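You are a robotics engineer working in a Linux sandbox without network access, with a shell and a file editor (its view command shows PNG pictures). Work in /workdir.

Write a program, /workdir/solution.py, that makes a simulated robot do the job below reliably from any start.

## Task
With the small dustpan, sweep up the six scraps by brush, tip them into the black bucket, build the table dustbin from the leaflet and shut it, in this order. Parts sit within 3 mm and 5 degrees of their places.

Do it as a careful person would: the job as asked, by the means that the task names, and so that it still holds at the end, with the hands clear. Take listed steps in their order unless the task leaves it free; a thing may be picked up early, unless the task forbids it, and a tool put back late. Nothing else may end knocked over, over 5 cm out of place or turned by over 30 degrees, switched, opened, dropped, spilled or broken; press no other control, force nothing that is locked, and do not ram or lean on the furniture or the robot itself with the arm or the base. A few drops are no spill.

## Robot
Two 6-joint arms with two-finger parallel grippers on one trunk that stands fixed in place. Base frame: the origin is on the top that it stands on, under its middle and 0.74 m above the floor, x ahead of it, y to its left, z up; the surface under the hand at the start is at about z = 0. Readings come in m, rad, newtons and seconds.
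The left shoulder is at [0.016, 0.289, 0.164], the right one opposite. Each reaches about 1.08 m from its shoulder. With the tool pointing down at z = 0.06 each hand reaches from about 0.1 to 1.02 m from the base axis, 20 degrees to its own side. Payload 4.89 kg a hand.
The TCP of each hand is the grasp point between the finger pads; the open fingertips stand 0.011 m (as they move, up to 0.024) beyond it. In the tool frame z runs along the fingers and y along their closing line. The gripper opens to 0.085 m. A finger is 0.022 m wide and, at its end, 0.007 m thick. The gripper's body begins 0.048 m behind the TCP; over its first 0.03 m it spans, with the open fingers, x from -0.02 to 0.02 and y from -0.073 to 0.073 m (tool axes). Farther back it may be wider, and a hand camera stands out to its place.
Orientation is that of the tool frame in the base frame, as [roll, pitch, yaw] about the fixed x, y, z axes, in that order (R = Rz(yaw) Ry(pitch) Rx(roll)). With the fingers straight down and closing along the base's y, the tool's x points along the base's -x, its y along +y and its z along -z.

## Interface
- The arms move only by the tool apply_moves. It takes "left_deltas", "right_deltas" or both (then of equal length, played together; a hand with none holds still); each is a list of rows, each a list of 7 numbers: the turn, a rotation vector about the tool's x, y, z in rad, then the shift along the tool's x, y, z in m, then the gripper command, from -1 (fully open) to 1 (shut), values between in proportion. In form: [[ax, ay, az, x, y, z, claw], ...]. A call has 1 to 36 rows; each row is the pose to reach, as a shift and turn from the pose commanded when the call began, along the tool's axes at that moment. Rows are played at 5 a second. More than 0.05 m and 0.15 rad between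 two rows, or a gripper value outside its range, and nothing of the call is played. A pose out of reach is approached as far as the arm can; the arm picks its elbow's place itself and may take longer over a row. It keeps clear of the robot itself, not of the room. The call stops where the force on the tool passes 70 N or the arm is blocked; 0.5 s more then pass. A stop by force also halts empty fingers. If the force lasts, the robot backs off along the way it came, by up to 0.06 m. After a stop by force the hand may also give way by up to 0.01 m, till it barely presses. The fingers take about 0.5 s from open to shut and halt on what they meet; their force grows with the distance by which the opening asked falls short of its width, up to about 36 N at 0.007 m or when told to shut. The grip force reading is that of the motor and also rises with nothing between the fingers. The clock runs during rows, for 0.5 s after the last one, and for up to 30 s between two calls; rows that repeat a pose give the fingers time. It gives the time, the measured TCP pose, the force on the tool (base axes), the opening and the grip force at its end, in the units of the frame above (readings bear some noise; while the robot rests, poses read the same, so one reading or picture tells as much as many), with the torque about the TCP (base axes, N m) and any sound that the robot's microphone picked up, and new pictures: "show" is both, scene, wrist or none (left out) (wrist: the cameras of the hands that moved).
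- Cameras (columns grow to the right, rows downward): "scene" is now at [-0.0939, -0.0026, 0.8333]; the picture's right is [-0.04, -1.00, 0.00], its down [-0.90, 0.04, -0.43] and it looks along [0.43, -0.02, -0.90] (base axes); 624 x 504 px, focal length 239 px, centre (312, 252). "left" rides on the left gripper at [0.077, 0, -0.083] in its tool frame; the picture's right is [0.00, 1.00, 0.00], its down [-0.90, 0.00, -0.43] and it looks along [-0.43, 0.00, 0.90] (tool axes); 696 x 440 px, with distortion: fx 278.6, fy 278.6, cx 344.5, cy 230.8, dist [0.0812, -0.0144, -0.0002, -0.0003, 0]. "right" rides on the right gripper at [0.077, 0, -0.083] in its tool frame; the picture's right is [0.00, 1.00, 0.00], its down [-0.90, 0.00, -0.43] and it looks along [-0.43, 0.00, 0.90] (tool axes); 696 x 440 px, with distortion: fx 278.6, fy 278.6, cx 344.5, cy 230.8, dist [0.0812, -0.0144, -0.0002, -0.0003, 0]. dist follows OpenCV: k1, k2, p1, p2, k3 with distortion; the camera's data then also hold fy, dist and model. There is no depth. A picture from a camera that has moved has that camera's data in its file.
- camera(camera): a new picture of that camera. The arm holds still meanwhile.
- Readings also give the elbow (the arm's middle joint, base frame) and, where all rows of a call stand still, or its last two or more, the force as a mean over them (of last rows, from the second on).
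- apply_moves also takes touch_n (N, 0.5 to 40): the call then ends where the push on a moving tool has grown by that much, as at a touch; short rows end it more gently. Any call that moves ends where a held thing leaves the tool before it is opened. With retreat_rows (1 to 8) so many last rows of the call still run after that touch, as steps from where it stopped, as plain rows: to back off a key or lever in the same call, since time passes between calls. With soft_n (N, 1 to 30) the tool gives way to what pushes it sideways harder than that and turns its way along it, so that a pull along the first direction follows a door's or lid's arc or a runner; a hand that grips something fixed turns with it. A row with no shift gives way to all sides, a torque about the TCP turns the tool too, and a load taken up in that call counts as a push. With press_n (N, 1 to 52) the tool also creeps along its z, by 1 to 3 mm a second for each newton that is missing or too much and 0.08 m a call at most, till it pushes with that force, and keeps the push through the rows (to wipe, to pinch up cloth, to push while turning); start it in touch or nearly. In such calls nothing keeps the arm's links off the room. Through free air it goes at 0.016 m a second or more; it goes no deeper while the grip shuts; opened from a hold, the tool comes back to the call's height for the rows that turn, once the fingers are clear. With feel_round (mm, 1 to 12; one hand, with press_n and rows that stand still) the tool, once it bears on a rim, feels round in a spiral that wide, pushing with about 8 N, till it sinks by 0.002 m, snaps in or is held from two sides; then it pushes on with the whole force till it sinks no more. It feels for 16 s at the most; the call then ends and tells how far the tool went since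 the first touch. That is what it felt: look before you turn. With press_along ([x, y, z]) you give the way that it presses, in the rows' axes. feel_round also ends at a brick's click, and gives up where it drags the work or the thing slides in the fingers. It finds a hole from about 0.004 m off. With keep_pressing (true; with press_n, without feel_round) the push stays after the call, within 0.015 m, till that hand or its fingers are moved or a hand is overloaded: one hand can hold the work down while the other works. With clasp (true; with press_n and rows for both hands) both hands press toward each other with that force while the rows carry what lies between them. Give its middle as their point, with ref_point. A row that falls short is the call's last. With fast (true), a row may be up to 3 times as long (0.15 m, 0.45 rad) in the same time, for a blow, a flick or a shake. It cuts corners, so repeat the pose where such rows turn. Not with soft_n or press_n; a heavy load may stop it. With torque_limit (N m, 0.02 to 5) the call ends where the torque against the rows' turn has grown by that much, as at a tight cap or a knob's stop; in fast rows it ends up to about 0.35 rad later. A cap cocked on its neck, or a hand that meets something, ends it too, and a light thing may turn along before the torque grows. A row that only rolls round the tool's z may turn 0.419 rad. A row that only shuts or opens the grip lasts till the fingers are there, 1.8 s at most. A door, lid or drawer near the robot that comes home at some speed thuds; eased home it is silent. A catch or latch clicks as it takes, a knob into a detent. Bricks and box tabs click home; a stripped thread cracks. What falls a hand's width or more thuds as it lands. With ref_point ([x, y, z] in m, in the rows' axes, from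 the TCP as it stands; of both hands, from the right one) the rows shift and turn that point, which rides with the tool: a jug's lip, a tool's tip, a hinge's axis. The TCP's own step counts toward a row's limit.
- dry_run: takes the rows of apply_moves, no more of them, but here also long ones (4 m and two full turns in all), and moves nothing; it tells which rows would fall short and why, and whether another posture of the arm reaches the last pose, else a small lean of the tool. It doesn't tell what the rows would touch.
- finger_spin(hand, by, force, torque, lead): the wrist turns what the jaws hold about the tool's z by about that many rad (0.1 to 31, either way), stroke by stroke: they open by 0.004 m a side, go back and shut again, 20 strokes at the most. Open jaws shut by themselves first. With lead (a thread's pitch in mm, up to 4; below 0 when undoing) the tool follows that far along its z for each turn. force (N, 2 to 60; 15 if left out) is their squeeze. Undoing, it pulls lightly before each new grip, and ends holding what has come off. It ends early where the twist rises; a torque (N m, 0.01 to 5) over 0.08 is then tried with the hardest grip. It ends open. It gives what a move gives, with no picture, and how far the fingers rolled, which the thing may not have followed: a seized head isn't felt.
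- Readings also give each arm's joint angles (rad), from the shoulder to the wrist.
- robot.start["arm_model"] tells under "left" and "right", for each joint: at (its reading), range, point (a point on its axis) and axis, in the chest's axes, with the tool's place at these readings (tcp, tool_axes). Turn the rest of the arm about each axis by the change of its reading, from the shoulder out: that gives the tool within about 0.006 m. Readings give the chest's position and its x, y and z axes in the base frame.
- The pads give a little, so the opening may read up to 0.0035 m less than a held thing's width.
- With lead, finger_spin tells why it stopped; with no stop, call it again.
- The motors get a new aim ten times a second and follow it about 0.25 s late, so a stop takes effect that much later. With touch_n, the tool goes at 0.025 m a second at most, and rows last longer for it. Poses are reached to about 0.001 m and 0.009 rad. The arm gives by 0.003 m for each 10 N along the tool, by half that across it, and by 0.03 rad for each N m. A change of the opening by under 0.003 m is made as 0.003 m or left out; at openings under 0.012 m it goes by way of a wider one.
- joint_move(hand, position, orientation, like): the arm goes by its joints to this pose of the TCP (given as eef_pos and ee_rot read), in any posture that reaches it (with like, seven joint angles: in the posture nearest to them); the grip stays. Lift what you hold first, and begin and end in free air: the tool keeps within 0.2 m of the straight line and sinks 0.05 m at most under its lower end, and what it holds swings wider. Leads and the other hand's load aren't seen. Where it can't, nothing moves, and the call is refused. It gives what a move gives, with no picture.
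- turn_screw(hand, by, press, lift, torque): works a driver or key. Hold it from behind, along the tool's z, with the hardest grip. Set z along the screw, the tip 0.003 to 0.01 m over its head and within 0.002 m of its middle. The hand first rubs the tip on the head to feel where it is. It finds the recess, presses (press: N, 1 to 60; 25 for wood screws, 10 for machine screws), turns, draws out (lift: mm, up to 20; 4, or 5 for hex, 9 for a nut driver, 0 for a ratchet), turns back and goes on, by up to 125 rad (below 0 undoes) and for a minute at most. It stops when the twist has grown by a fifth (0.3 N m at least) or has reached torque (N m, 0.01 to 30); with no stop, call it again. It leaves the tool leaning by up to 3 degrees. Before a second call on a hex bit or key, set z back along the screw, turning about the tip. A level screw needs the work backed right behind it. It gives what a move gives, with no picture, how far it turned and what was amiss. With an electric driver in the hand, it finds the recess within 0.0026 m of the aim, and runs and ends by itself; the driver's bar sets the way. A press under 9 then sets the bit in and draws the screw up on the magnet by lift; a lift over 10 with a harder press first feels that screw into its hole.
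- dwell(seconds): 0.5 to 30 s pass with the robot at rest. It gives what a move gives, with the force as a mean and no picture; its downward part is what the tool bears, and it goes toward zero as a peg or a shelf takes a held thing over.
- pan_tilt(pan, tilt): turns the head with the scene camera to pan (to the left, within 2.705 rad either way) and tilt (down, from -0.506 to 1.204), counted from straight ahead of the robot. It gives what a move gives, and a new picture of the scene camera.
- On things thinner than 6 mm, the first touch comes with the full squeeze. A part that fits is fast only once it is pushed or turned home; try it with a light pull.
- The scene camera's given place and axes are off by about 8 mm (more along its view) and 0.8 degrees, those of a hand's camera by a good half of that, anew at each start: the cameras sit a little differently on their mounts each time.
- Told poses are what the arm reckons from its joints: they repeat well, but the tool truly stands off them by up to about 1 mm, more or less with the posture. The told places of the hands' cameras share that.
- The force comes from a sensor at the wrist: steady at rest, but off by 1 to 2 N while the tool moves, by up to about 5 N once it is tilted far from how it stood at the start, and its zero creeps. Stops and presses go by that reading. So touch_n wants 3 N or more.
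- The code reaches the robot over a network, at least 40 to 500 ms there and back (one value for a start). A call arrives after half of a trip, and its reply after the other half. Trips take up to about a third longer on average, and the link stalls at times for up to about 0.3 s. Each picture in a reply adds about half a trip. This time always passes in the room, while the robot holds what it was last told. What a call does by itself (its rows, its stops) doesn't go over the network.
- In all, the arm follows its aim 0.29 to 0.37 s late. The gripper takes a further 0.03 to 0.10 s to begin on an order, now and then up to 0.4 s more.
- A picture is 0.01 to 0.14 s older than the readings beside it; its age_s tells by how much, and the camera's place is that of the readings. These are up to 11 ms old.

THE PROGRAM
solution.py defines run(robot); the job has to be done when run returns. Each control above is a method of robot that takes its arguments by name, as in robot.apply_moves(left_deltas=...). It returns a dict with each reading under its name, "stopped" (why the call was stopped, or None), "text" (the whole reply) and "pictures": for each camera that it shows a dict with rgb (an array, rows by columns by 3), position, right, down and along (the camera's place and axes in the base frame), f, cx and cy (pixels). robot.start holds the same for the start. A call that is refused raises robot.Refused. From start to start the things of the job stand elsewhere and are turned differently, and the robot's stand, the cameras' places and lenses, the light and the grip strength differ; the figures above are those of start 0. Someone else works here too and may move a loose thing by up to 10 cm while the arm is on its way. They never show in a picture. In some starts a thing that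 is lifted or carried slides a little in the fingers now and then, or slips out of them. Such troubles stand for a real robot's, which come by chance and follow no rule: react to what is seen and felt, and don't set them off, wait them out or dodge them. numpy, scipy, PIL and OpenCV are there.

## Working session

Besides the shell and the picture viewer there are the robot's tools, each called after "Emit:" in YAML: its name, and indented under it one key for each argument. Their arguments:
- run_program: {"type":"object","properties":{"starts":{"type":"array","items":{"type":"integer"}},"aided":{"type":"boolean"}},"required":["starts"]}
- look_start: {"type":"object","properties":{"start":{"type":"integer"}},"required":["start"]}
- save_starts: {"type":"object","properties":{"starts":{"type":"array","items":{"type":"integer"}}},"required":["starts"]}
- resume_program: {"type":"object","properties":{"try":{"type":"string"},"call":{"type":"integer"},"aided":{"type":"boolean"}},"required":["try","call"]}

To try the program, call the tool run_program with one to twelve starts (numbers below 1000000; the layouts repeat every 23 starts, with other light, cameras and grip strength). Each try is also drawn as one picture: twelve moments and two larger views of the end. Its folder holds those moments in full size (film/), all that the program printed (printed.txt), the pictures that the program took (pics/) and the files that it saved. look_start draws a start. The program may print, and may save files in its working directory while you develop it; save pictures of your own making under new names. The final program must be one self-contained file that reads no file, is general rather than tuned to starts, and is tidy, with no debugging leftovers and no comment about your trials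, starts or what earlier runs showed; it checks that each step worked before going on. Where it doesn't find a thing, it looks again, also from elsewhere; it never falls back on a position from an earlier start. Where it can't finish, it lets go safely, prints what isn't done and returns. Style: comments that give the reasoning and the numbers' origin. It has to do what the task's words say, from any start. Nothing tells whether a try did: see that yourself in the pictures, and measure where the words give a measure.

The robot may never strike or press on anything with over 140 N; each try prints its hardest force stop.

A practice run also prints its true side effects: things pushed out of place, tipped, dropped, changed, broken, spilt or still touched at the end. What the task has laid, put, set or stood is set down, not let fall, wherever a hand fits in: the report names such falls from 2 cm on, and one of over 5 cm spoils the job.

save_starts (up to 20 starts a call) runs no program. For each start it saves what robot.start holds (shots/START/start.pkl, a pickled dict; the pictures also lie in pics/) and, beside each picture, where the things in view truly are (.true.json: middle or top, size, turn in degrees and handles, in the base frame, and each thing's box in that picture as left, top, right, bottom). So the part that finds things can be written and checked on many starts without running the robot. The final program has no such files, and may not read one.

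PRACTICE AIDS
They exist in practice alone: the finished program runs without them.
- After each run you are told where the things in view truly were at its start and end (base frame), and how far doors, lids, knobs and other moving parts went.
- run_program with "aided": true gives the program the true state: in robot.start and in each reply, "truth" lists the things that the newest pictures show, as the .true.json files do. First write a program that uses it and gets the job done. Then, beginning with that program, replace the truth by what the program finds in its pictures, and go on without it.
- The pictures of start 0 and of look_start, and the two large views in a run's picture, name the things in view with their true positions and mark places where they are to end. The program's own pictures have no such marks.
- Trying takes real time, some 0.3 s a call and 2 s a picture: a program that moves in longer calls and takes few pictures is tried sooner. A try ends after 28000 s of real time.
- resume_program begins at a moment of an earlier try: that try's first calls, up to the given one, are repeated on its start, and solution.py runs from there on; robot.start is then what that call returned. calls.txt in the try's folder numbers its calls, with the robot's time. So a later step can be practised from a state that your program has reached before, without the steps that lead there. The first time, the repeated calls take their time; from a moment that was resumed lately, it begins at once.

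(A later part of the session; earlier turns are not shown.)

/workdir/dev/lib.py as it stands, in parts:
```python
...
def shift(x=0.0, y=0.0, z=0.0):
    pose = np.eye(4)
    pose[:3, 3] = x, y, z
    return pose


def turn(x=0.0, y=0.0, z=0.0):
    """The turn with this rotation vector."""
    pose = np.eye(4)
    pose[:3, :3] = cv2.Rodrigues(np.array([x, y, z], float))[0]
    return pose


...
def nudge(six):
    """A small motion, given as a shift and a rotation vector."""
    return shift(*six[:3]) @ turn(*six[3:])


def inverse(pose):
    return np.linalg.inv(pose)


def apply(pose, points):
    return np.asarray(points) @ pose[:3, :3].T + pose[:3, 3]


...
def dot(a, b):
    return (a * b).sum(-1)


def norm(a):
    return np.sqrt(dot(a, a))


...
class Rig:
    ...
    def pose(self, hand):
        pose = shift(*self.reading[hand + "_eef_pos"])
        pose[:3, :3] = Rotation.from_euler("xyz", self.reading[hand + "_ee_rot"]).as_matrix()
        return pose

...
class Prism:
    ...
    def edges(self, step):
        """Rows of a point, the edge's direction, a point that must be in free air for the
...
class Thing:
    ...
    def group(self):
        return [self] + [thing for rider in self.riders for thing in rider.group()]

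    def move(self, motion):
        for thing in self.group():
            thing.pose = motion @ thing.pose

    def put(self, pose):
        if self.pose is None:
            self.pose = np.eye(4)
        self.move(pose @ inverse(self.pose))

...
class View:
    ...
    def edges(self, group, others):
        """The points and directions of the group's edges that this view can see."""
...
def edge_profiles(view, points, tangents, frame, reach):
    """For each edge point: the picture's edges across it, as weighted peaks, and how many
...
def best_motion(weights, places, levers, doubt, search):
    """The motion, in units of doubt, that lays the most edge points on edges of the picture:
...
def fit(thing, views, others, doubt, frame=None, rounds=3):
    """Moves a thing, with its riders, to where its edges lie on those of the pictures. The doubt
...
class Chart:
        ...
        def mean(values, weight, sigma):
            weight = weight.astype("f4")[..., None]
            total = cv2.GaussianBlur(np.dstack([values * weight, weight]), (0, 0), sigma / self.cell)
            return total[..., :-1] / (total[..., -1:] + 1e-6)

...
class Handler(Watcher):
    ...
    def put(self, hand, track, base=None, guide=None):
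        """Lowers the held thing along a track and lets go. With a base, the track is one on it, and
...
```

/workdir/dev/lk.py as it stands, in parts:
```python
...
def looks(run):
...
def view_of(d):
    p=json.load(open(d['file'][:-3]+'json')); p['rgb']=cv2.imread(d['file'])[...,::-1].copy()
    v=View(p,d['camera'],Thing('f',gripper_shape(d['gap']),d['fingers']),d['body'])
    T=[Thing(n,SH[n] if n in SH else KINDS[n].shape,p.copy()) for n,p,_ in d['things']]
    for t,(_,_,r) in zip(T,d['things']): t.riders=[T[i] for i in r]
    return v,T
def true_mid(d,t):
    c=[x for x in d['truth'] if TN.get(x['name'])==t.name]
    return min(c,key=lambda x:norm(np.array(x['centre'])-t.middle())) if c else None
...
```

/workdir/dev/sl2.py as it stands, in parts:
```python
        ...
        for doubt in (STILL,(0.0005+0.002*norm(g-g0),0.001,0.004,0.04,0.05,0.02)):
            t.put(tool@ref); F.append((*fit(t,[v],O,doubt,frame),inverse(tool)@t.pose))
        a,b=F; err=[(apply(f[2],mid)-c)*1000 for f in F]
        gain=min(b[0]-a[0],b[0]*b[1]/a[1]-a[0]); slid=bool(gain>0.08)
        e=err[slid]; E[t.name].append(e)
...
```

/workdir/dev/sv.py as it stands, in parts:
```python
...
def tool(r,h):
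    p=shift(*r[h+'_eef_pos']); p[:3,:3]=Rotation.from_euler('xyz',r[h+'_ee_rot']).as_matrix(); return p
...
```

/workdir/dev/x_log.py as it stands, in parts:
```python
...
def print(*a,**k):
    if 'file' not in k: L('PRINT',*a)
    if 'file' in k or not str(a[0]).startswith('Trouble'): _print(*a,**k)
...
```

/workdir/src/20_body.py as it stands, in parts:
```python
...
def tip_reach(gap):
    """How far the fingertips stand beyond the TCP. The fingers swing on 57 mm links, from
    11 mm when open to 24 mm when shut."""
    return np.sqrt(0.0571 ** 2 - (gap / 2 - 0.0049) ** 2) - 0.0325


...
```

```bash
cd /workdir/dev; export OMP_NUM_THREADS=1; cat > sl3.py <<'E'
from lk import *
import collections,os
GRIP=(0.001,0.0005,0.0002,0.02,0.02,0.005); STILL=(0.0003,0.0005,0.0003,0.02,0.02,0.005)
def trace(t,v,O):
    p,tg=v.edges(t.group(),O); w,pl,lev=edge_profiles(v,p,tg,np.eye(4),8)
    sup=w*np.exp(-0.5*(pl/1.5)**2); i=sup.argmax(1); r=np.arange(len(p)); keep=sup[r,i]>0.4
    p=p+lev[:,:3]*(pl[r,i]/dot(lev[:,:3],lev[:,:3]))[:,None]
    return apply(inverse(t.pose),p[keep]),tg[keep]@t.pose[:3,:3]
def tfit(t,v,tr,doubt,frame):
    doubt=np.array(doubt)
    for n in range(3):
        m,w=best_motion(*edge_profiles(v,apply(t.pose,tr[0]),tr[1]@t.pose[:3,:3].T,frame,50 if n==0 else 20),doubt,n<2)
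        t.move(frame@nudge(m)@inverse(frame)); frame=frame@nudge(m); doubt=doubt*0.4
    return w.mean(),len(w)
E=collections.defaultdict(list); S=[]
for s in sys.argv[1:]:
    LK=looks(s); first=True
    for k in sorted(LK):
        d=LK[k]
        if d['load'] is None: first=True; continue
        v,T=view_of(d); t=T[d['load']]; tm=true_mid(d,t); tool=d['fingers']; O=[x for x in T if x.name!='table']
        if not tm: continue
        c=apply(inverse(tool),np.array(tm['centre'])); pads=tool@shift(z=tip_reach(d['gap'])-0.006)
        g=-tool[2,:3]
        if first:
            sh,n=fit(t,[v],O,GRIP,pads); ref=inverse(tool)@t.pose; g0=g; first=False; tr=trace(t,v,O)
            mid=apply(inverse(t.pose),np.array(tm['centre'])); continue
        down=g+g0; frame=pads@turn(y=math.atan2(down[0],down[2]))
        F=[]
        for doubt in (STILL,(0.0005+0.002*norm(g-g0),0.001,0.004,0.04,0.05,0.02)):
            t.put(tool@ref); F.append((*tfit(t,v,tr,doubt,frame),inverse(tool)@t.pose))
        a,b=F; err=[(apply(f[2],mid)-c)*1000 for f in F]
        gain=b[0]-a[0]; slid=bool(gain>float(os.environ.get('G',0.06)))
        e=err[slid]; E[t.name].append(e); S.append(F[slid][0])
        if slid or norm(e)>2.2 or a[0]<0.45: print(s[-2:],t.name,k,f'{a[0]:.2f}/{a[1]} {b[0]:.2f} gain {gain:.2f}','SLID' if slid else '    ','still',err[0].round(1),'slid',err[1].round(1))
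        if slid: ref=b[2]; g0=g
for n,e in E.items(): print(n,len(e),np.sqrt(np.mean(np.square(e),0)).round(1),np.abs(e).max(0).round(1))
print(np.percentile(S,[0,2,10,50]))
E
python3 sl3.py 048_start{1,2,3,4,6,7,8,9,10,11,12}
```

```text
t1 roll 27 0.34/139 0.83 gain 0.49 SLID still [ 0.3  0.5 -4.3] slid [0.2 0.5 0.4]
t1 collar 72 0.46/169 0.74 gain 0.27 SLID still [ 0.6  0.3 -0.4] slid [0.4 0.2 0.2]
t1 comb 92 0.37/220 0.51 gain 0.14 SLID still [ 2.3  0.4 -1.8] slid [3.1 2.8 1.2]
t1 label 99 0.51/78 0.84 gain 0.33 SLID still [-3.4  0.1 -2.2] slid [-2.7  0.2  2. ]
t1 label 100 0.61/78 0.85 gain 0.24 SLID still [-1.9 -0.5  1.7] slid [ 0.2 -0.4 -1.5]
t2 bucket 50 0.65/106 0.66 gain 0.02      still [-1.2 -2.3 -1.4] slid [-1.4  0.1  1.3]
t2 bucket 51 0.46/106 0.65 gain 0.19 SLID still [-0.9  1.1 -4.2] slid [-0.8 -0.2  1. ]
t2 collar 76 0.34/288 0.44 gain 0.10 SLID still [ 0.9 -0.3  2.3] slid [ 1.  -0.3 -1.1]
t2 collar 77 0.44/288 0.44 gain 0.00      still [ 0.5 -0.8 -1.3] slid [ 0.5 -0.8 -1.4]
t2 hook 115 0.41/117 0.47 gain 0.06 SLID still [-0.9 -0.4  0.7] slid [-1.8 -0.4  1.9]
t2 hook 119 0.43/129 0.54 gain 0.11 SLID still [ 0.7 -0.1 -0.8] slid [-0.4 -0.1 -1.9]
t2 hook 123 0.43/141 0.55 gain 0.12 SLID still [0.4 0.9 1.1] slid [ 3.9  0.2 -3.3]
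t2 hook 124 0.54/141 0.54 gain 0.00      still [ 3.9  1.  -3.6] slid [ 4.2  0.9 -3.6]
t2 hook 125 0.54/141 0.55 gain 0.01      still [ 4.   0.4 -4.1] slid [ 4.   0.3 -4.1]
t2 hook 126 0.52/141 0.51 gain -0.01      still [ 3.4  0.4 -3.7] slid [ 3.3  0.4 -3.7]
t2 hook 127 0.54/141 0.57 gain 0.04      still [ 3.2 -0.  -3.7] slid [ 3.3 -0.1 -3.6]
t2 hook 128 0.54/141 0.56 gain 0.02      still [ 2.8  0.2 -4.1] slid [ 2.8  0.2 -4.1]
t2 hook 129 0.55/141 0.55 gain -0.00      still [ 3.6  0.5 -3.8] slid [ 3.6  0.5 -3.8]
t2 hook 130 0.56/141 0.57 gain 0.01      still [ 3.7  0.8 -3.7] slid [ 3.7  0.8 -3.6]
t2 hook 139 0.50/148 0.52 gain 0.02      still [ 2.3  1.1 -2.2] slid [1.1 1.2 0.8]
t2 hook 147 0.49/142 0.64 gain 0.15 SLID still [-1.6  0.  -4.1] slid [-0.7 -0.1 -0.1]
t2 label 165 0.65/69 0.81 gain 0.16 SLID still [-0.7 -0.4  0.6] slid [-4.3 -1.   5.1]
t2 label 182 0.51/125 0.62 gain 0.11 SLID still [ 0.1  0.9 -0.7] slid [-1.4  1.   2.4]
t2 label 187 0.52/79 0.69 gain 0.17 SLID still [1.6 0.4 0.4] slid [ 3.8 -0.2 -3.4]
t3 roll 26 0.70/120 0.71 gain 0.01      still [-1.5  1.7 -0.2] slid [-1.6  1.7 -0. ]
t3 pod 42 0.50/57 0.59 gain 0.08 SLID still [-0.3  0.2 -0.6] slid [-0.1 -0.4 -1.2]
t3 shell 46 0.80/248 0.80 gain -0.00      still [-2.5 -1.9 -0.7] slid [-2.5 -1.9 -0.7]
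t3 bucket 50 0.74/112 0.75 gain 0.01      still [-0.2  2.3 -0.7] slid [-0.1  2.5 -0.9]
t3 collar 67 0.52/266 0.59 gain 0.07 SLID still [ 0.7  0.7 -2. ] slid [ 0.8  0.3 -1.6]
t4 plinth 22 0.34/341 0.73 gain 0.38 SLID still [-0.1  2.9 -4.2] slid [-0.1  2.1  0.4]
t4 roll 29 0.82/125 0.83 gain 0.00      still [-0.9 -2.   0.3] slid [-0.9 -2.   0.2]
t4 roll 33 0.67/123 0.82 gain 0.15 SLID still [-0.6 -1.1 -1.2] slid [-1.5 -1.1 -0. ]
t4 bucket 45 0.37/128 0.77 gain 0.39 SLID still [-1.4  3.7 -2.9] slid [-1.  -0.1  1. ]
t7 collar 66 0.44/249 0.45 gain 0.01      still [ 0.6  0.1 -0.1] slid [ 0.5 -0.  -0.8]
t7 collar 67 0.44/249 0.45 gain 0.01      still [ 0.2  0.1 -0.2] slid [ 0.2 -0.1 -0.9]
t7 label 123 0.59/81 0.72 gain 0.13 SLID still [-0.3 -0.2 -0.3] slid [ 0.9  0.1 -2.3]
t8 comb 84 0.42/235 0.51 gain 0.09 SLID still [ 0.8  0.2 -0.1] slid [ 0.2 -2.8  0.7]
t8 comb 85 0.54/235 0.54 gain 0.00      still [ 0.5 -2.8  0.7] slid [ 0.6 -2.9  0.4]
t9 roll 23 0.46/119 0.78 gain 0.32 SLID still [ 1.5 -0.3 -1.7] slid [ 0.1 -0.4  0.5]
t9 collar 75 0.23/268 0.48 gain 0.24 SLID still [-0.1 -1.2  2.9] slid [ 0.1 -1.6 -2.1]
t9 collar 77 0.47/268 0.48 gain 0.02      still [-1.2 -0.2 -1.9] slid [-0.9 -1.2 -3.3]
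t9 collar 78 0.46/268 0.52 gain 0.06 SLID still [-0.4 -0.3 -1.9] slid [ 0.6 -0.3 -2.9]
t9 label 109 0.58/77 0.80 gain 0.22 SLID still [ 0.5  0.7 -0.7] slid [-1.3  0.8  2.6]
10 shell 45 0.54/239 0.79 gain 0.25 SLID still [ 1.   0.3 -2.2] slid [ 0.4  0.1 -0.2]
10 collar 63 0.44/282 0.61 gain 0.17 SLID still [ 0.  -1.9  2.3] slid [ 0.1 -1.9  0.1]
10 comb 83 0.44/226 0.62 gain 0.18 SLID still [ 0.8 -0.1 -4.6] slid [-0.1  0.1 -0.5]
10 label 95 0.55/67 0.74 gain 0.20 SLID still [0.2 0.1 1.2] slid [ 1.8 -0.1 -1.2]
10 label 96 0.73/67 0.74 gain 0.01      still [ 1.9  0.3 -2.1] slid [ 2.   0.3 -2.3]
12 label 119 0.52/75 0.75 gain 0.22 SLID still [ 2.1 -0.2 -2.6] slid [-0.7  0.3  2. ]
12 label 133 0.72/90 0.82 gain 0.10 SLID still [ 0.5 -0.1 -0.9] slid [ 1.  -0.1 -1.3]
12 label 137 0.75/76 0.82 gain 0.07 SLID still [ 0.1  0.1 -0.9] slid [ 0.1  0.1 -1.1]
plinth 9 [0.5 1.  0.3] [1.  2.1 0.7]
roll 27 [0.7 0.9 0.5] [1.5 2.  1.1]
shell 24 [0.8 0.8 0.4] [2.5 1.9 0.8]
pod 14 [0.9 0.6 0.5] [1.6 1.4 1.2]
bucket 27 [0.7 1.  0.7] [1.5 2.3 1.4]
hoop 24 [0.8 0.7 0.5] [1.8 1.1 0.9]
collar 26 [0.8 0.8 1. ] [1.4 1.9 2.9]
hook 33 [1.9 0.5 2. ] [4.  1.1 4.1]
comb 11 [1.  1.5 0.7] [3.1 2.8 1.2]
label 48 [1.2 0.5 1.4] [4.3 1.  5.1]
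[0.43653683 0.4633292  0.54804634 0.72170861]
```

```bash
cd /workdir/dev; export OMP_NUM_THREADS=1; python3 - <<'E'
s=open('sl3.py').read()
s=s.replace("""        for doubt in (STILL,(0.0005+0.002*norm(g-g0),0.001,0.004,0.04,0.05,0.02)):
            t.put(tool@ref); F""","""        for dz,doubt in ((0,STILL),(0.003,(0.0005+0.0005*norm(g-g0),0.0005,0.002,0.04,0.03,0.02))):
            t.put(shift(*dz*frame[:3,2])@tool@ref); F""").replace("or a[0]<0.45","")
open('sl4.py','w').write(s)
s=s.replace("tfit(t,v,tr,doubt,frame),inv","fit(t,[v],O,doubt,frame),inv").replace("gain=b[0]-a[0]","gain=min(b[0]-a[0],b[0]*b[1]/a[1]-a[0])")
open('sl5.py','w').write(s)
E
(G=0.13 python3 sl4.py 048_start{1,2,3,4,6,7,8,9,10,11,12} > out/a.txt &  G=0.13 python3 sl5.py 048_start{1,2,3,4,6,7,8,9,10,11,12} > out/b.txt; wait); cat out/a.txt | cut -c1-100; echo; tail -11 out/b.txt; grep -c SLID out/b.txt
```

```text
t1 roll 27 0.34/139 0.83 gain 0.49 SLID still [ 0.3  0.5 -4.3] slid [0.3 0.5 0.2]
t1 collar 72 0.46/169 0.73 gain 0.27 SLID still [ 0.6  0.3 -0.4] slid [0.4 0.2 0.2]
t1 comb 92 0.37/220 0.50 gain 0.14 SLID still [ 2.3  0.4 -1.8] slid [2.7 0.6 1.7]
t1 label 99 0.51/78 0.84 gain 0.33 SLID still [-3.4  0.1 -2.2] slid [-2.7  0.1  1.9]
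t1 label 100 0.63/78 0.68 gain 0.05      still [-1.8 -0.2  1.6] slid [-1.2 -0.3  0.8]
t2 bucket 50 0.65/106 0.66 gain 0.02      still [-1.2 -2.3 -1.4] slid [-1.4  0.5  1.7]
t2 bucket 51 0.46/106 0.66 gain 0.20 SLID still [-0.9  1.1 -4.2] slid [-0.7 -1.1  0. ]
t2 collar 76 0.34/288 0.34 gain 0.00      still [ 0.9 -0.3  2.3] slid [ 0.6 -0.3  3.9]
t2 collar 77 0.33/288 0.34 gain 0.01      still [ 0.2 -0.9  2.4] slid [ 0.4 -0.9  1.4]
t2 hook 139 0.50/148 0.53 gain 0.03      still [ 2.3  1.1 -2.2] slid [0.8 1.2 1.3]
t2 hook 147 0.49/142 0.64 gain 0.16 SLID still [-1.6  0.  -4.1] slid [-0.7 -0.2 -0.1]
t3 roll 26 0.70/120 0.71 gain 0.01      still [-1.5  1.7 -0.2] slid [-1.7  1.8  0.1]
t3 shell 46 0.80/248 0.80 gain -0.00      still [-2.5 -1.9 -0.7] slid [-2.5 -1.9 -0.7]
t3 bucket 50 0.74/112 0.76 gain 0.01      still [-0.2  2.3 -0.7] slid [-0.3  1.5  0. ]
t3 collar 67 0.52/266 0.64 gain 0.13      still [ 0.7  0.7 -2. ] slid [0.7 0.7 0.3]
t4 plinth 22 0.34/341 0.73 gain 0.39 SLID still [-0.1  2.9 -4.2] slid [-0.1  2.1  0.4]
t4 roll 29 0.82/125 0.82 gain 0.00      still [-0.9 -2.   0.3] slid [-0.9 -2.   0.2]
t4 roll 33 0.67/123 0.82 gain 0.15 SLID still [-0.6 -1.1 -1.2] slid [-1.6 -1.1  0.1]
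t4 bucket 45 0.37/128 0.76 gain 0.39 SLID still [-1.4  3.7 -2.9] slid [-1.  -0.1  1. ]
t9 roll 23 0.46/119 0.78 gain 0.31 SLID still [ 1.5 -0.3 -1.7] slid [ 0.2 -0.4  0.5]
t9 collar 75 0.23/268 0.49 gain 0.26 SLID still [-0.1 -1.2  2.9] slid [ 0.1 -1.6 -2.2]
t9 collar 76 0.47/268 0.53 gain 0.06      still [-0.  -0.7 -2.1] slid [-0.2 -1.5  1.9]
t9 collar 77 0.42/268 0.47 gain 0.05      still [-1.3 -1.2 -1.7] slid [-1.7 -0.8  2.2]
t9 label 109 0.58/77 0.77 gain 0.20 SLID still [ 0.5  0.7 -0.7] slid [-0.9  0.8  2.1]
10 shell 45 0.54/239 0.79 gain 0.25 SLID still [ 1.   0.3 -2.2] slid [ 0.4  0.1 -0.2]
10 collar 63 0.44/282 0.60 gain 0.17 SLID still [ 0.  -1.9  2.3] slid [ 0.1 -1.8  0.1]
10 comb 83 0.44/226 0.62 gain 0.18 SLID still [ 0.8 -0.1 -4.6] slid [-0.1  0.1 -0.5]
12 label 119 0.52/75 0.68 gain 0.16 SLID still [ 2.1 -0.2 -2.6] slid [-0.   0.3  1.1]
plinth 9 [0.5 1.  0.3] [1.  2.1 0.7]
roll 27 [0.7 0.9 0.5] [1.6 2.  1.1]
shell 24 [0.8 0.8 0.4] [2.5 1.9 0.8]
pod 14 [0.9 0.6 0.4] [1.6 1.4 0.9]
bucket 27 [0.7 1.1 0.6] [1.5 2.3 1.4]
hoop 24 [0.8 0.7 0.5] [1.8 1.1 0.9]
collar 26 [0.7 0.9 1.1] [1.4 1.8 2.4]
hook 33 [0.7 0.7 0.8] [2.3 1.6 2.2]
comb 11 [0.9 0.3 0.7] [2.7 0.6 1.7]
label 48 [0.7 0.5 0.7] [2.7 1.1 2.1]
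[0.32557896 0.42030401 0.50278802 0.71216982]

plinth 9 [0.6 1.  0.5] [1.4 2.2 0.9]
roll 27 [0.7 0.8 0.7] [1.4 2.1 1.5]
shell 24 [0.8 0.8 1. ] [2.5 1.9 2.5]
pod 14 [0.9 0.6 0.4] [1.6 1.2 1. ]
bucket 27 [0.7 1.2 0.9] [1.4 2.4 2.5]
hoop 24 [0.8 0.7 0.5] [1.8 1.2 1. ]
collar 26 [0.7 1.  1.4] [1.5 2.2 3.4]
hook 33 [1.  0.7 1. ] [2.8 1.6 2.5]
comb 11 [0.9 0.4 0.7] [2.5 0.6 1.6]
label 48 [0.8 0.5 0.7] [2.8 1.2 2.8]
[0.2927948  0.3705906  0.46032443 0.58462084]
15
```

```bash
cd /workdir && for s in 048_start{1,2,3,4,6,7,8,9,10,11,12} 04[4567]_start*; do :; done; for d in runs/04[4-8]_start*; do s=$(basename $d); [ -f $d/log.txt ] && W=110 ./lg $s | grep -v "RAISE\|\] lose\|\] find\|PRINT\|fu plinth" | grep -B1 -A2 "STOPPED.*left the tool" | grep -v "^--" | sed 's/STOPPED stopped in //; s/: the held.*//; s/^\[ *\([0-9]*\) *[0-9]*\]/\1/' | sed "s/^/$s /" ; done | cut -c5-130
```

```text
start1 194 scraps pic 38 [(46, -30)]
start1 197 row 31 (right hand)
start1 197 brush_in 0.25
start1 207 locate brush 0.38 (354.7 -268.2 0.0 y105 t0.0) | T [ -2. -5. -14.] y-74.0 t180
start2 142 fu bucket pic34 0.68/187 d[-0.6 -1. 0. ] 0.4deg (256.4 390.8 -0.0 y-59 t0.0) | T [2. 0. 0.] y120.0 
start2 146 row 7 (left hand)
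start2 156 locate bucket 0.56 (258.8 390.4 0.0 y-60 t0.0) | T [1. 1. 0.] y120.0 t0
start2 156 pick bucket <left w3 c2.45 at[ 2. 48. 120.] lean15>
start2 165 put left to(330.0 480.0 0.0 y30 t0.0)
start2 166 row 18 (left hand)
start2 175 locate bucket 0.5 (296.6 439.2 -0.0 y-6 t0.0) | T [ 0. -0. 0.] y174.0 t0
start2 175 pick bucket <left w3 c2.36 at[ 0. 48. 120.] lean3>
start1 85 put left to(240.0 0.0 0.0 y90 t0.0)
start1 87 row 7 (left hand)
start1 103 locate plinth 0.55 (270.3 -0.5 0.0 y-79 t0.0) | T [-0. 0. 0.] y101.0 t0
start1 103 pick plinth <left w49 c0.47 at[ 0. 0. 35.] lean0>
start11 153 feel left True left [ 0.1 -0.6 -14.5] F [-0. -0. 1.]
start11 154 row 6 (left hand)
start11 174 locate roll 0.43 (308.6 28.4 -0.0 y-92 t0.0) | T [-11. 10. 12.] y90.0 t0
start11 180 END real 370s cpu 40 rss 459
start12 542 put right to(241.5 -104.1 147.5 y-90 t0.0) plinth
start12 545 row 11 (right hand)
start12 545 HEARD thud
start12 559 locate comb 0.57 (372.6 -183.2 -0.0 y-28 t0.0) | T [-0. 1. 0.] y-28.0 t0
start12 631 put right to(417.6 -89.3 9.6 y-77 t90.0)
start12 635 row 8 (right hand)
start12 635 HEARD thud
start12 649 locate label 0.62 (464.9 -158.0 9.6 y-151 t90.0) | T [-0. 0. 1.] y-62.0 t90
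start12 716 put right to(165.6 -20.5 144.7 y-179 t0.0) plinth
start12 721 row 11 (right hand)
start12 721 HEARD thud
start12 733 locate label 0.64 (402.6 -187.5 7.0 y-129 t90.0) | T [-1. -0. 1.] y-39.0 t90
start2 464 put right to(266.9 70.9 150.8 y55 t0.0) plinth
start2 467 row 8 (right hand)
start2 467 HEARD thud
start2 485 locate hook 0.44 (391.2 -13.3 22.7 y-170 t176.3) | T [ 1. 1. -0.] y-170.0 t176
start6 324 put left to(272.3 97.4 140.4 y-90 t0.0) plinth hoop
start6 326 row 9 (left hand)
start6 326 HEARD thud
start6 338 locate collar 0.46 (533.8 498.2 0.0 y67 t0.0) | T [0. 2. 0.] y67.0 t0
start9 643 hold label pic109 0.78/67 0.74/65 d[-0.2 0.1 0. ] r[-0.2 -0. 0. ] (360.3 -239.8 25.2 y-130 t2.2) |
start9 644 row 5 (right hand)
start9 657 locate label 0.49 (356.1 -249.2 0.0 y-142 t0.0) | T [-0. -1. -0.] y-51.0 t0
start9 657 inspect label
```

```bash
cd /workdir; wc -l src/*.py; cat dev/cfg.json; echo; cat src/60_mover.py
```

```text
   118 src/10_geometry.py
   153 src/20_body.py
   106 src/30_rig.py
   113 src/40_shapes.py
    62 src/41_parts.py
   241 src/50_sight.py
    43 src/52_calibration.py
   215 src/54_search.py
    83 src/56_grasps.py
   193 src/60_mover.py
   183 src/62_watcher.py
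   434 src/64_handler.py
   285 src/70_sweep.py
   226 src/80_build.py
    25 src/90_run.py
  2480 total
{"exp":"/workdir/dev/e_hull.py"}

# ---------------------------------------------------------------------------------------
# Finding the way.
# ---------------------------------------------------------------------------------------

# Room that is kept free. A hand at work moves slowly and has just looked; under way it lags
# and cuts corners. The robot itself refuses to bring a hand within 35 mm of its own links.
WORK, TRANSIT, ARM_ROOM, OWN_ROOM, ARMS_APART = 0.0012, 0.012, 0.008, 0.038, 0.035
WAITING = {"right": shift(0.42, -0.40, 0.38) @ DOWN, "left": shift(0.45, 0.27, 0.38) @ DOWN}
MARKS = np.array([(0, 0, 0), (0.077, 0, -0.083), (0, 0, -HAND_LENGTH)])      # the TCP, the camera and the wrist


def lean_of(poses):
    """How far a tool leans from straight down."""
    return np.arccos(np.clip(-poses[..., 2, 2], -1, 1))


class Mover(Rig):
    """Moves the arms clear of the things, of the robot and of each other."""

    def __init__(self, robot):
        super().__init__(robot)
        self.things = []
        self.barred = {hand: np.zeros((0, *MARKS.shape)) for hand in HANDS}      # the marks of poses that the robot refused

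    def others(self, *things):
        """All things but these and their riders."""
        group = [member for thing in things if thing for member in thing.group()]
        return [thing for thing in self.things if thing not in group]

    def load_points(self, hand):
        return apply(inverse(self.pose(hand)), self.load[hand].points()) if self.load[hand] else NO_LOAD

    def balls(self, hand, poses=None):
        """The figure of an arm with its present opening and load; by default, as it stands."""
        return figure(hand, self.pose(hand)[None] if poses is None else poses, self.gap(hand), self.load_points(hand))

    def slack(self, hand, poses, gaps, things, spare, load=NO_LOAD, other_arm=None):
        """By how much each tool pose (rows) keeps more than the room due, for each ball of the
        robot and each other limit (columns). The other arm counts by the balls given, or else
        by its fixed column."""
        balls = figure(hand, poses, gaps, load)
        arm, hands, loads = balls[:, ARM_BALLS], balls[:, HAND_BALLS], balls[:, LOAD_BALLS]
        if other_arm is None:
            other_arm = self.balls(OTHER[hand])[0, COLUMN]

        def room(some, within):
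            return np.minimum(distance_to(things, some[..., :3], within), some[..., 2]) - some[..., 3]

        # The balls round the gripper's body and links are rougher than those of the pads, and a load may sag.
        rough = np.minimum(HAND[:, 5] - HAND[:, 5].min(), 0.003)
        return np.column_stack([
            room(arm, 0.085) - ARM_ROOM, room(hands, 0.06) - spare - rough, room(loads, 0.03) - 1.7 * spare,
            0.1 * joints(hand, poses)[1],
            ball_gaps(hands, balls[:, LOWER_ARM]) - OWN_ROOM, ball_gaps(hands, balls[:, FOREARM_BALLS]) - 0.015,
            ball_gaps(balls[:, WRIST_BALLS], balls[:, LOWER_ARM]) - 0.02, ball_gaps(loads, balls[:, :WRIST_BALLS.start]) - 0.015,
            ball_gaps(balls[:, ARM_BALLS.start:], MAST) - 0.018, ball_gaps(balls[:, FOREARM_BALLS.stop:LOAD_BALLS.start], TRUNK),
            norm(carried(poses, MARKS)[:, None] - self.barred[hand]).max(2).min(1, initial=1.0) - 0.05,
            ball_gaps(balls[:, ARM_BALLS.start:], other_arm) - ARMS_APART])

    def route(self, hand, start, goal, gap, things, load=NO_LOAD, other_arm=None):
        """Legs that lead from start to goal, or None. The hand rises no higher than it must, so
        that a thing which slips out does not fall far."""
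        def check(poses):
            return self.slack(hand, poses, gap, things, TRANSIT, load, other_arm)

        ends = np.stack([start, goal])
        tight = check(ends)
        if self.slack(hand, ends[1:], gap, things, 0, load, other_arm).min() < -0.002:
            return None

        def free(poses):
            # Where an end is in a tight spot, the room is won back as the hand gets away from it.
            away = [0.1 * norm(poses[:, :2, 3] - end[:2, 3]) + 0.01 * norm(rotvec(inverse(end) @ poses)) for end in ends]
            due = np.minimum(np.minimum(tight[0] + away[0][:, None], tight[1] + away[1][:, None]), 0) - 0.0007
            return (check(poses) >= due).all()

        def swung(a, b):
            for winding in (0, 1, -1):
                poses = swing(hand, a, b, winding)
                if joints(hand, poses)[1].min() > min(joints(hand, ends)[1].min(), 0) - 0.02 and free(poses[::4]) and free(poses):
                    return poses
            return None

        if apart(start, goal)[0] < 0.05 and apart(start, goal)[1] < 0.3 and free(line(start, goal, 0.008)):
            return [line(start, goal)]
        tops = [[start], [goal]]
        for height in np.arange(min(start[2, 3], goal[2, 3]), 0.48, 0.03):
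            for top in tops:
                if top[-1][2, 3] < height < top[-1][2, 3] + 0.031 and free(line(top[-1], raised(top[-1], height), 0.01)):
                    top.append(raised(top[-1], height))
            a, b = tops[0][-1], tops[1][-1]
            if height < max(a[2, 3], b[2, 3]) + 1e-6 and (across := swung(a, b)) is not None:
                return [line(start, a), across, line(b, goal)]
        return self.detour(hand, tops, check, swung)

    def detour(self, hand, tops, check, swung):
        """Legs by way of a third pose, drawn at random; tops are the poses above the start and
        the goal that can be reached straight up."""
        start, goal = tops[0][0], tops[1][0]
        vias = np.array([shift(*RANDOM.uniform((0.1, -0.65, 0.2), (0.65, 0.65, 0.5)) - end[:3, 3]) @ end for end in (start, goal) * 150])
        vias[:, :3, :3] = Rotation.from_rotvec(RANDOM.uniform(-2, 2, (len(vias), 1)) * UP).as_matrix() @ vias[:, :3, :3]
        vias = vias[joints(hand, vias)[1] > 0.1]
        vias = vias[check(vias).min(1) > 0]
        for via in vias[np.argsort(norm(vias[:, :3, 3] - start[:3, 3]) + norm(vias[:, :3, 3] - goal[:3, 3]))][:25]:
            a, b = ([pose for pose in top if pose[2, 3] <= via[2, 3] or pose is top[0]][-1] for top in tops)
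            if (there := swung(a, via)) is not None and (back := swung(via, b)) is not None:
                return [line(start, a), there, back, line(b, goal)]
        return None

    def parkings(self, hand, busy):
        """Poses, the nearest first, in which this arm is clear of the things and of these balls."""
        here, side = self.pose(hand), MIRROR[hand]
        poses = [raised(here, height) for height in (0.25, 0.35)]
        for bearing, reach, height in itertools.product(np.arange(-140, 70, 20) * DEG, (0.3, 0.42, 0.55), (0.25, 0.38, 0.5)):
            place = (SHOULDER * (1, 1, 0) + (reach * math.cos(bearing), reach * math.sin(bearing), height)) * side
            if self.load[hand]:
                poses += [shift(*place) @ turn(z=yaw) @ shift(*-here[:3, 3]) @ here for yaw in (-1, 0, 1)]
            else:
                poses.append(shift(*place) @ turn(z=bearing * side[1]) @ DOWN)
        poses = np.array(poses)
        poses = poses[joints(hand, poses)[1] > 0]
        poses = poses[self.slack(hand, poses, self.gap(hand), self.others(self.load[hand]), TRANSIT, self.load_points(hand),
                                 self.balls(OTHER[hand])[0]).min(1) > 0]
        gaps = np.array([ball_gaps(balls, busy) for balls in self.balls(hand, poses)[:, ARM_BALLS.start:]])
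        # An arm that waits on its own side is least likely to be in the way again.
        cost = 0.5 * norm(poses[:, :3, 3] - here[:3, 3]) + norm(poses[:, :3, 3] - WAITING[hand][:3, 3]) - 3 * np.minimum(gaps, 0.15)
        return [poses[i] for i in np.argsort(cost) if gaps[i] > ARMS_APART]

    def in_the_way(self, hand, busy):
        return ball_gaps(self.balls(hand)[0, ARM_BALLS.start:], busy) < ARMS_APART

    def my_route(self, hand, goal, other_arm=None):
        return self.route(hand, self.pose(hand), goal, self.gap(hand), self.others(self.load[hand]), self.load_points(hand), other_arm)

    def run_legs(self, hand, legs, then=()):
        """Runs the legs and returns True, unless the robot would refuse one of their poses or of
        those that come then. Such a pose is barred from later plans."""
        if sum(map(len, [*legs, then])) > 1 and (pose := self.refused(hand, np.array([*np.concatenate(legs), *then]))) is not None:
            self.barred[hand] = np.concatenate([self.barred[hand], carried(pose[None], MARKS)])
            return False
        for leg in legs:
            if max(apart(self.pose(hand), leg[-1])) > 0.002 or len(leg) > 1:
                self.follow(hand, leg, 0.6 if self.load[hand] else 1.0)
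        return True

    def make_way(self, hand, busy):
        """Legs that take this arm out of the space of these balls: each way that there is."""
        if not self.in_the_way(hand, busy):
            yield [self.pose(hand)[None]]
        for pose in self.parkings(hand, busy)[:5]:
            if legs := self.my_route(hand, pose, self.balls(OTHER[hand])[0]):
                yield legs

    def plan(self, hand, goal, work):
        """Legs on which the other arm makes way, and legs for this hand to its goal; or None.
        Best is if the other arm is clear of the shortest route, and not only of the work."""
        other = OTHER[hand]
        if legs := self.my_route(hand, goal):
            for aside in self.make_way(other, np.concatenate([work, thinned(self.balls(hand, np.concatenate(legs)))])):
                return aside, legs
            for aside in itertools.islice(self.make_way(other, work), 3):
                if legs := self.my_route(hand, goal, self.balls(other, aside[-1][-1:])[0]):
                    return aside, legs
        return None

    def travel(self, hand, goal, then=(), sight=np.zeros((0, 4), "f4"), other_stays=False):
        """Takes a hand to a pose. The other arm first makes way, also for the poses that this
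        hand takes then and for the balls round a line of sight, unless it is to stay."""
        for _ in range(4):
            if other_stays:
                plan = [], self.my_route(hand, goal, self.balls(OTHER[hand])[0])
            else:
                work = np.concatenate([thinned(self.balls(hand, np.array([goal, *then]))), sight])
                plan = self.plan(hand, goal, work)
                if not plan and self.my_route(hand, goal):
                    # The arms may hem each other in, so that this one has to withdraw to its own side first.
                    middle = np.array([(x, 0.1 * MIRROR[hand][1], z, 0.2) for x in (0.1, 0.3, 0.5) for z in (0, 0.25, 0.5)], "f4")
                    self.run_legs(hand, next(self.make_way(hand, middle), []))
                    plan = self.plan(hand, goal, work)
            if not plan or not plan[1]:
                break
            if self.run_legs(OTHER[hand], plan[0]) and self.run_legs(hand, plan[1], then):
                return
        raise NoWay(f"the {hand} hand finds no way to {goal[:3, 3].round(2)}")


def thinned(balls):
    """One list of the balls of several figures, with one ball left of all that nearly coincide."""
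    balls = balls[:, ARM_BALLS.start:].reshape(-1, 4)
    balls = balls[np.argsort(-balls[:, 3], kind="stable")]
    return balls[np.unique(np.rint(balls[:, :3] / 0.02), axis=0, return_index=True)[1]] + np.float32((0, 0, 0, 0.008))
```

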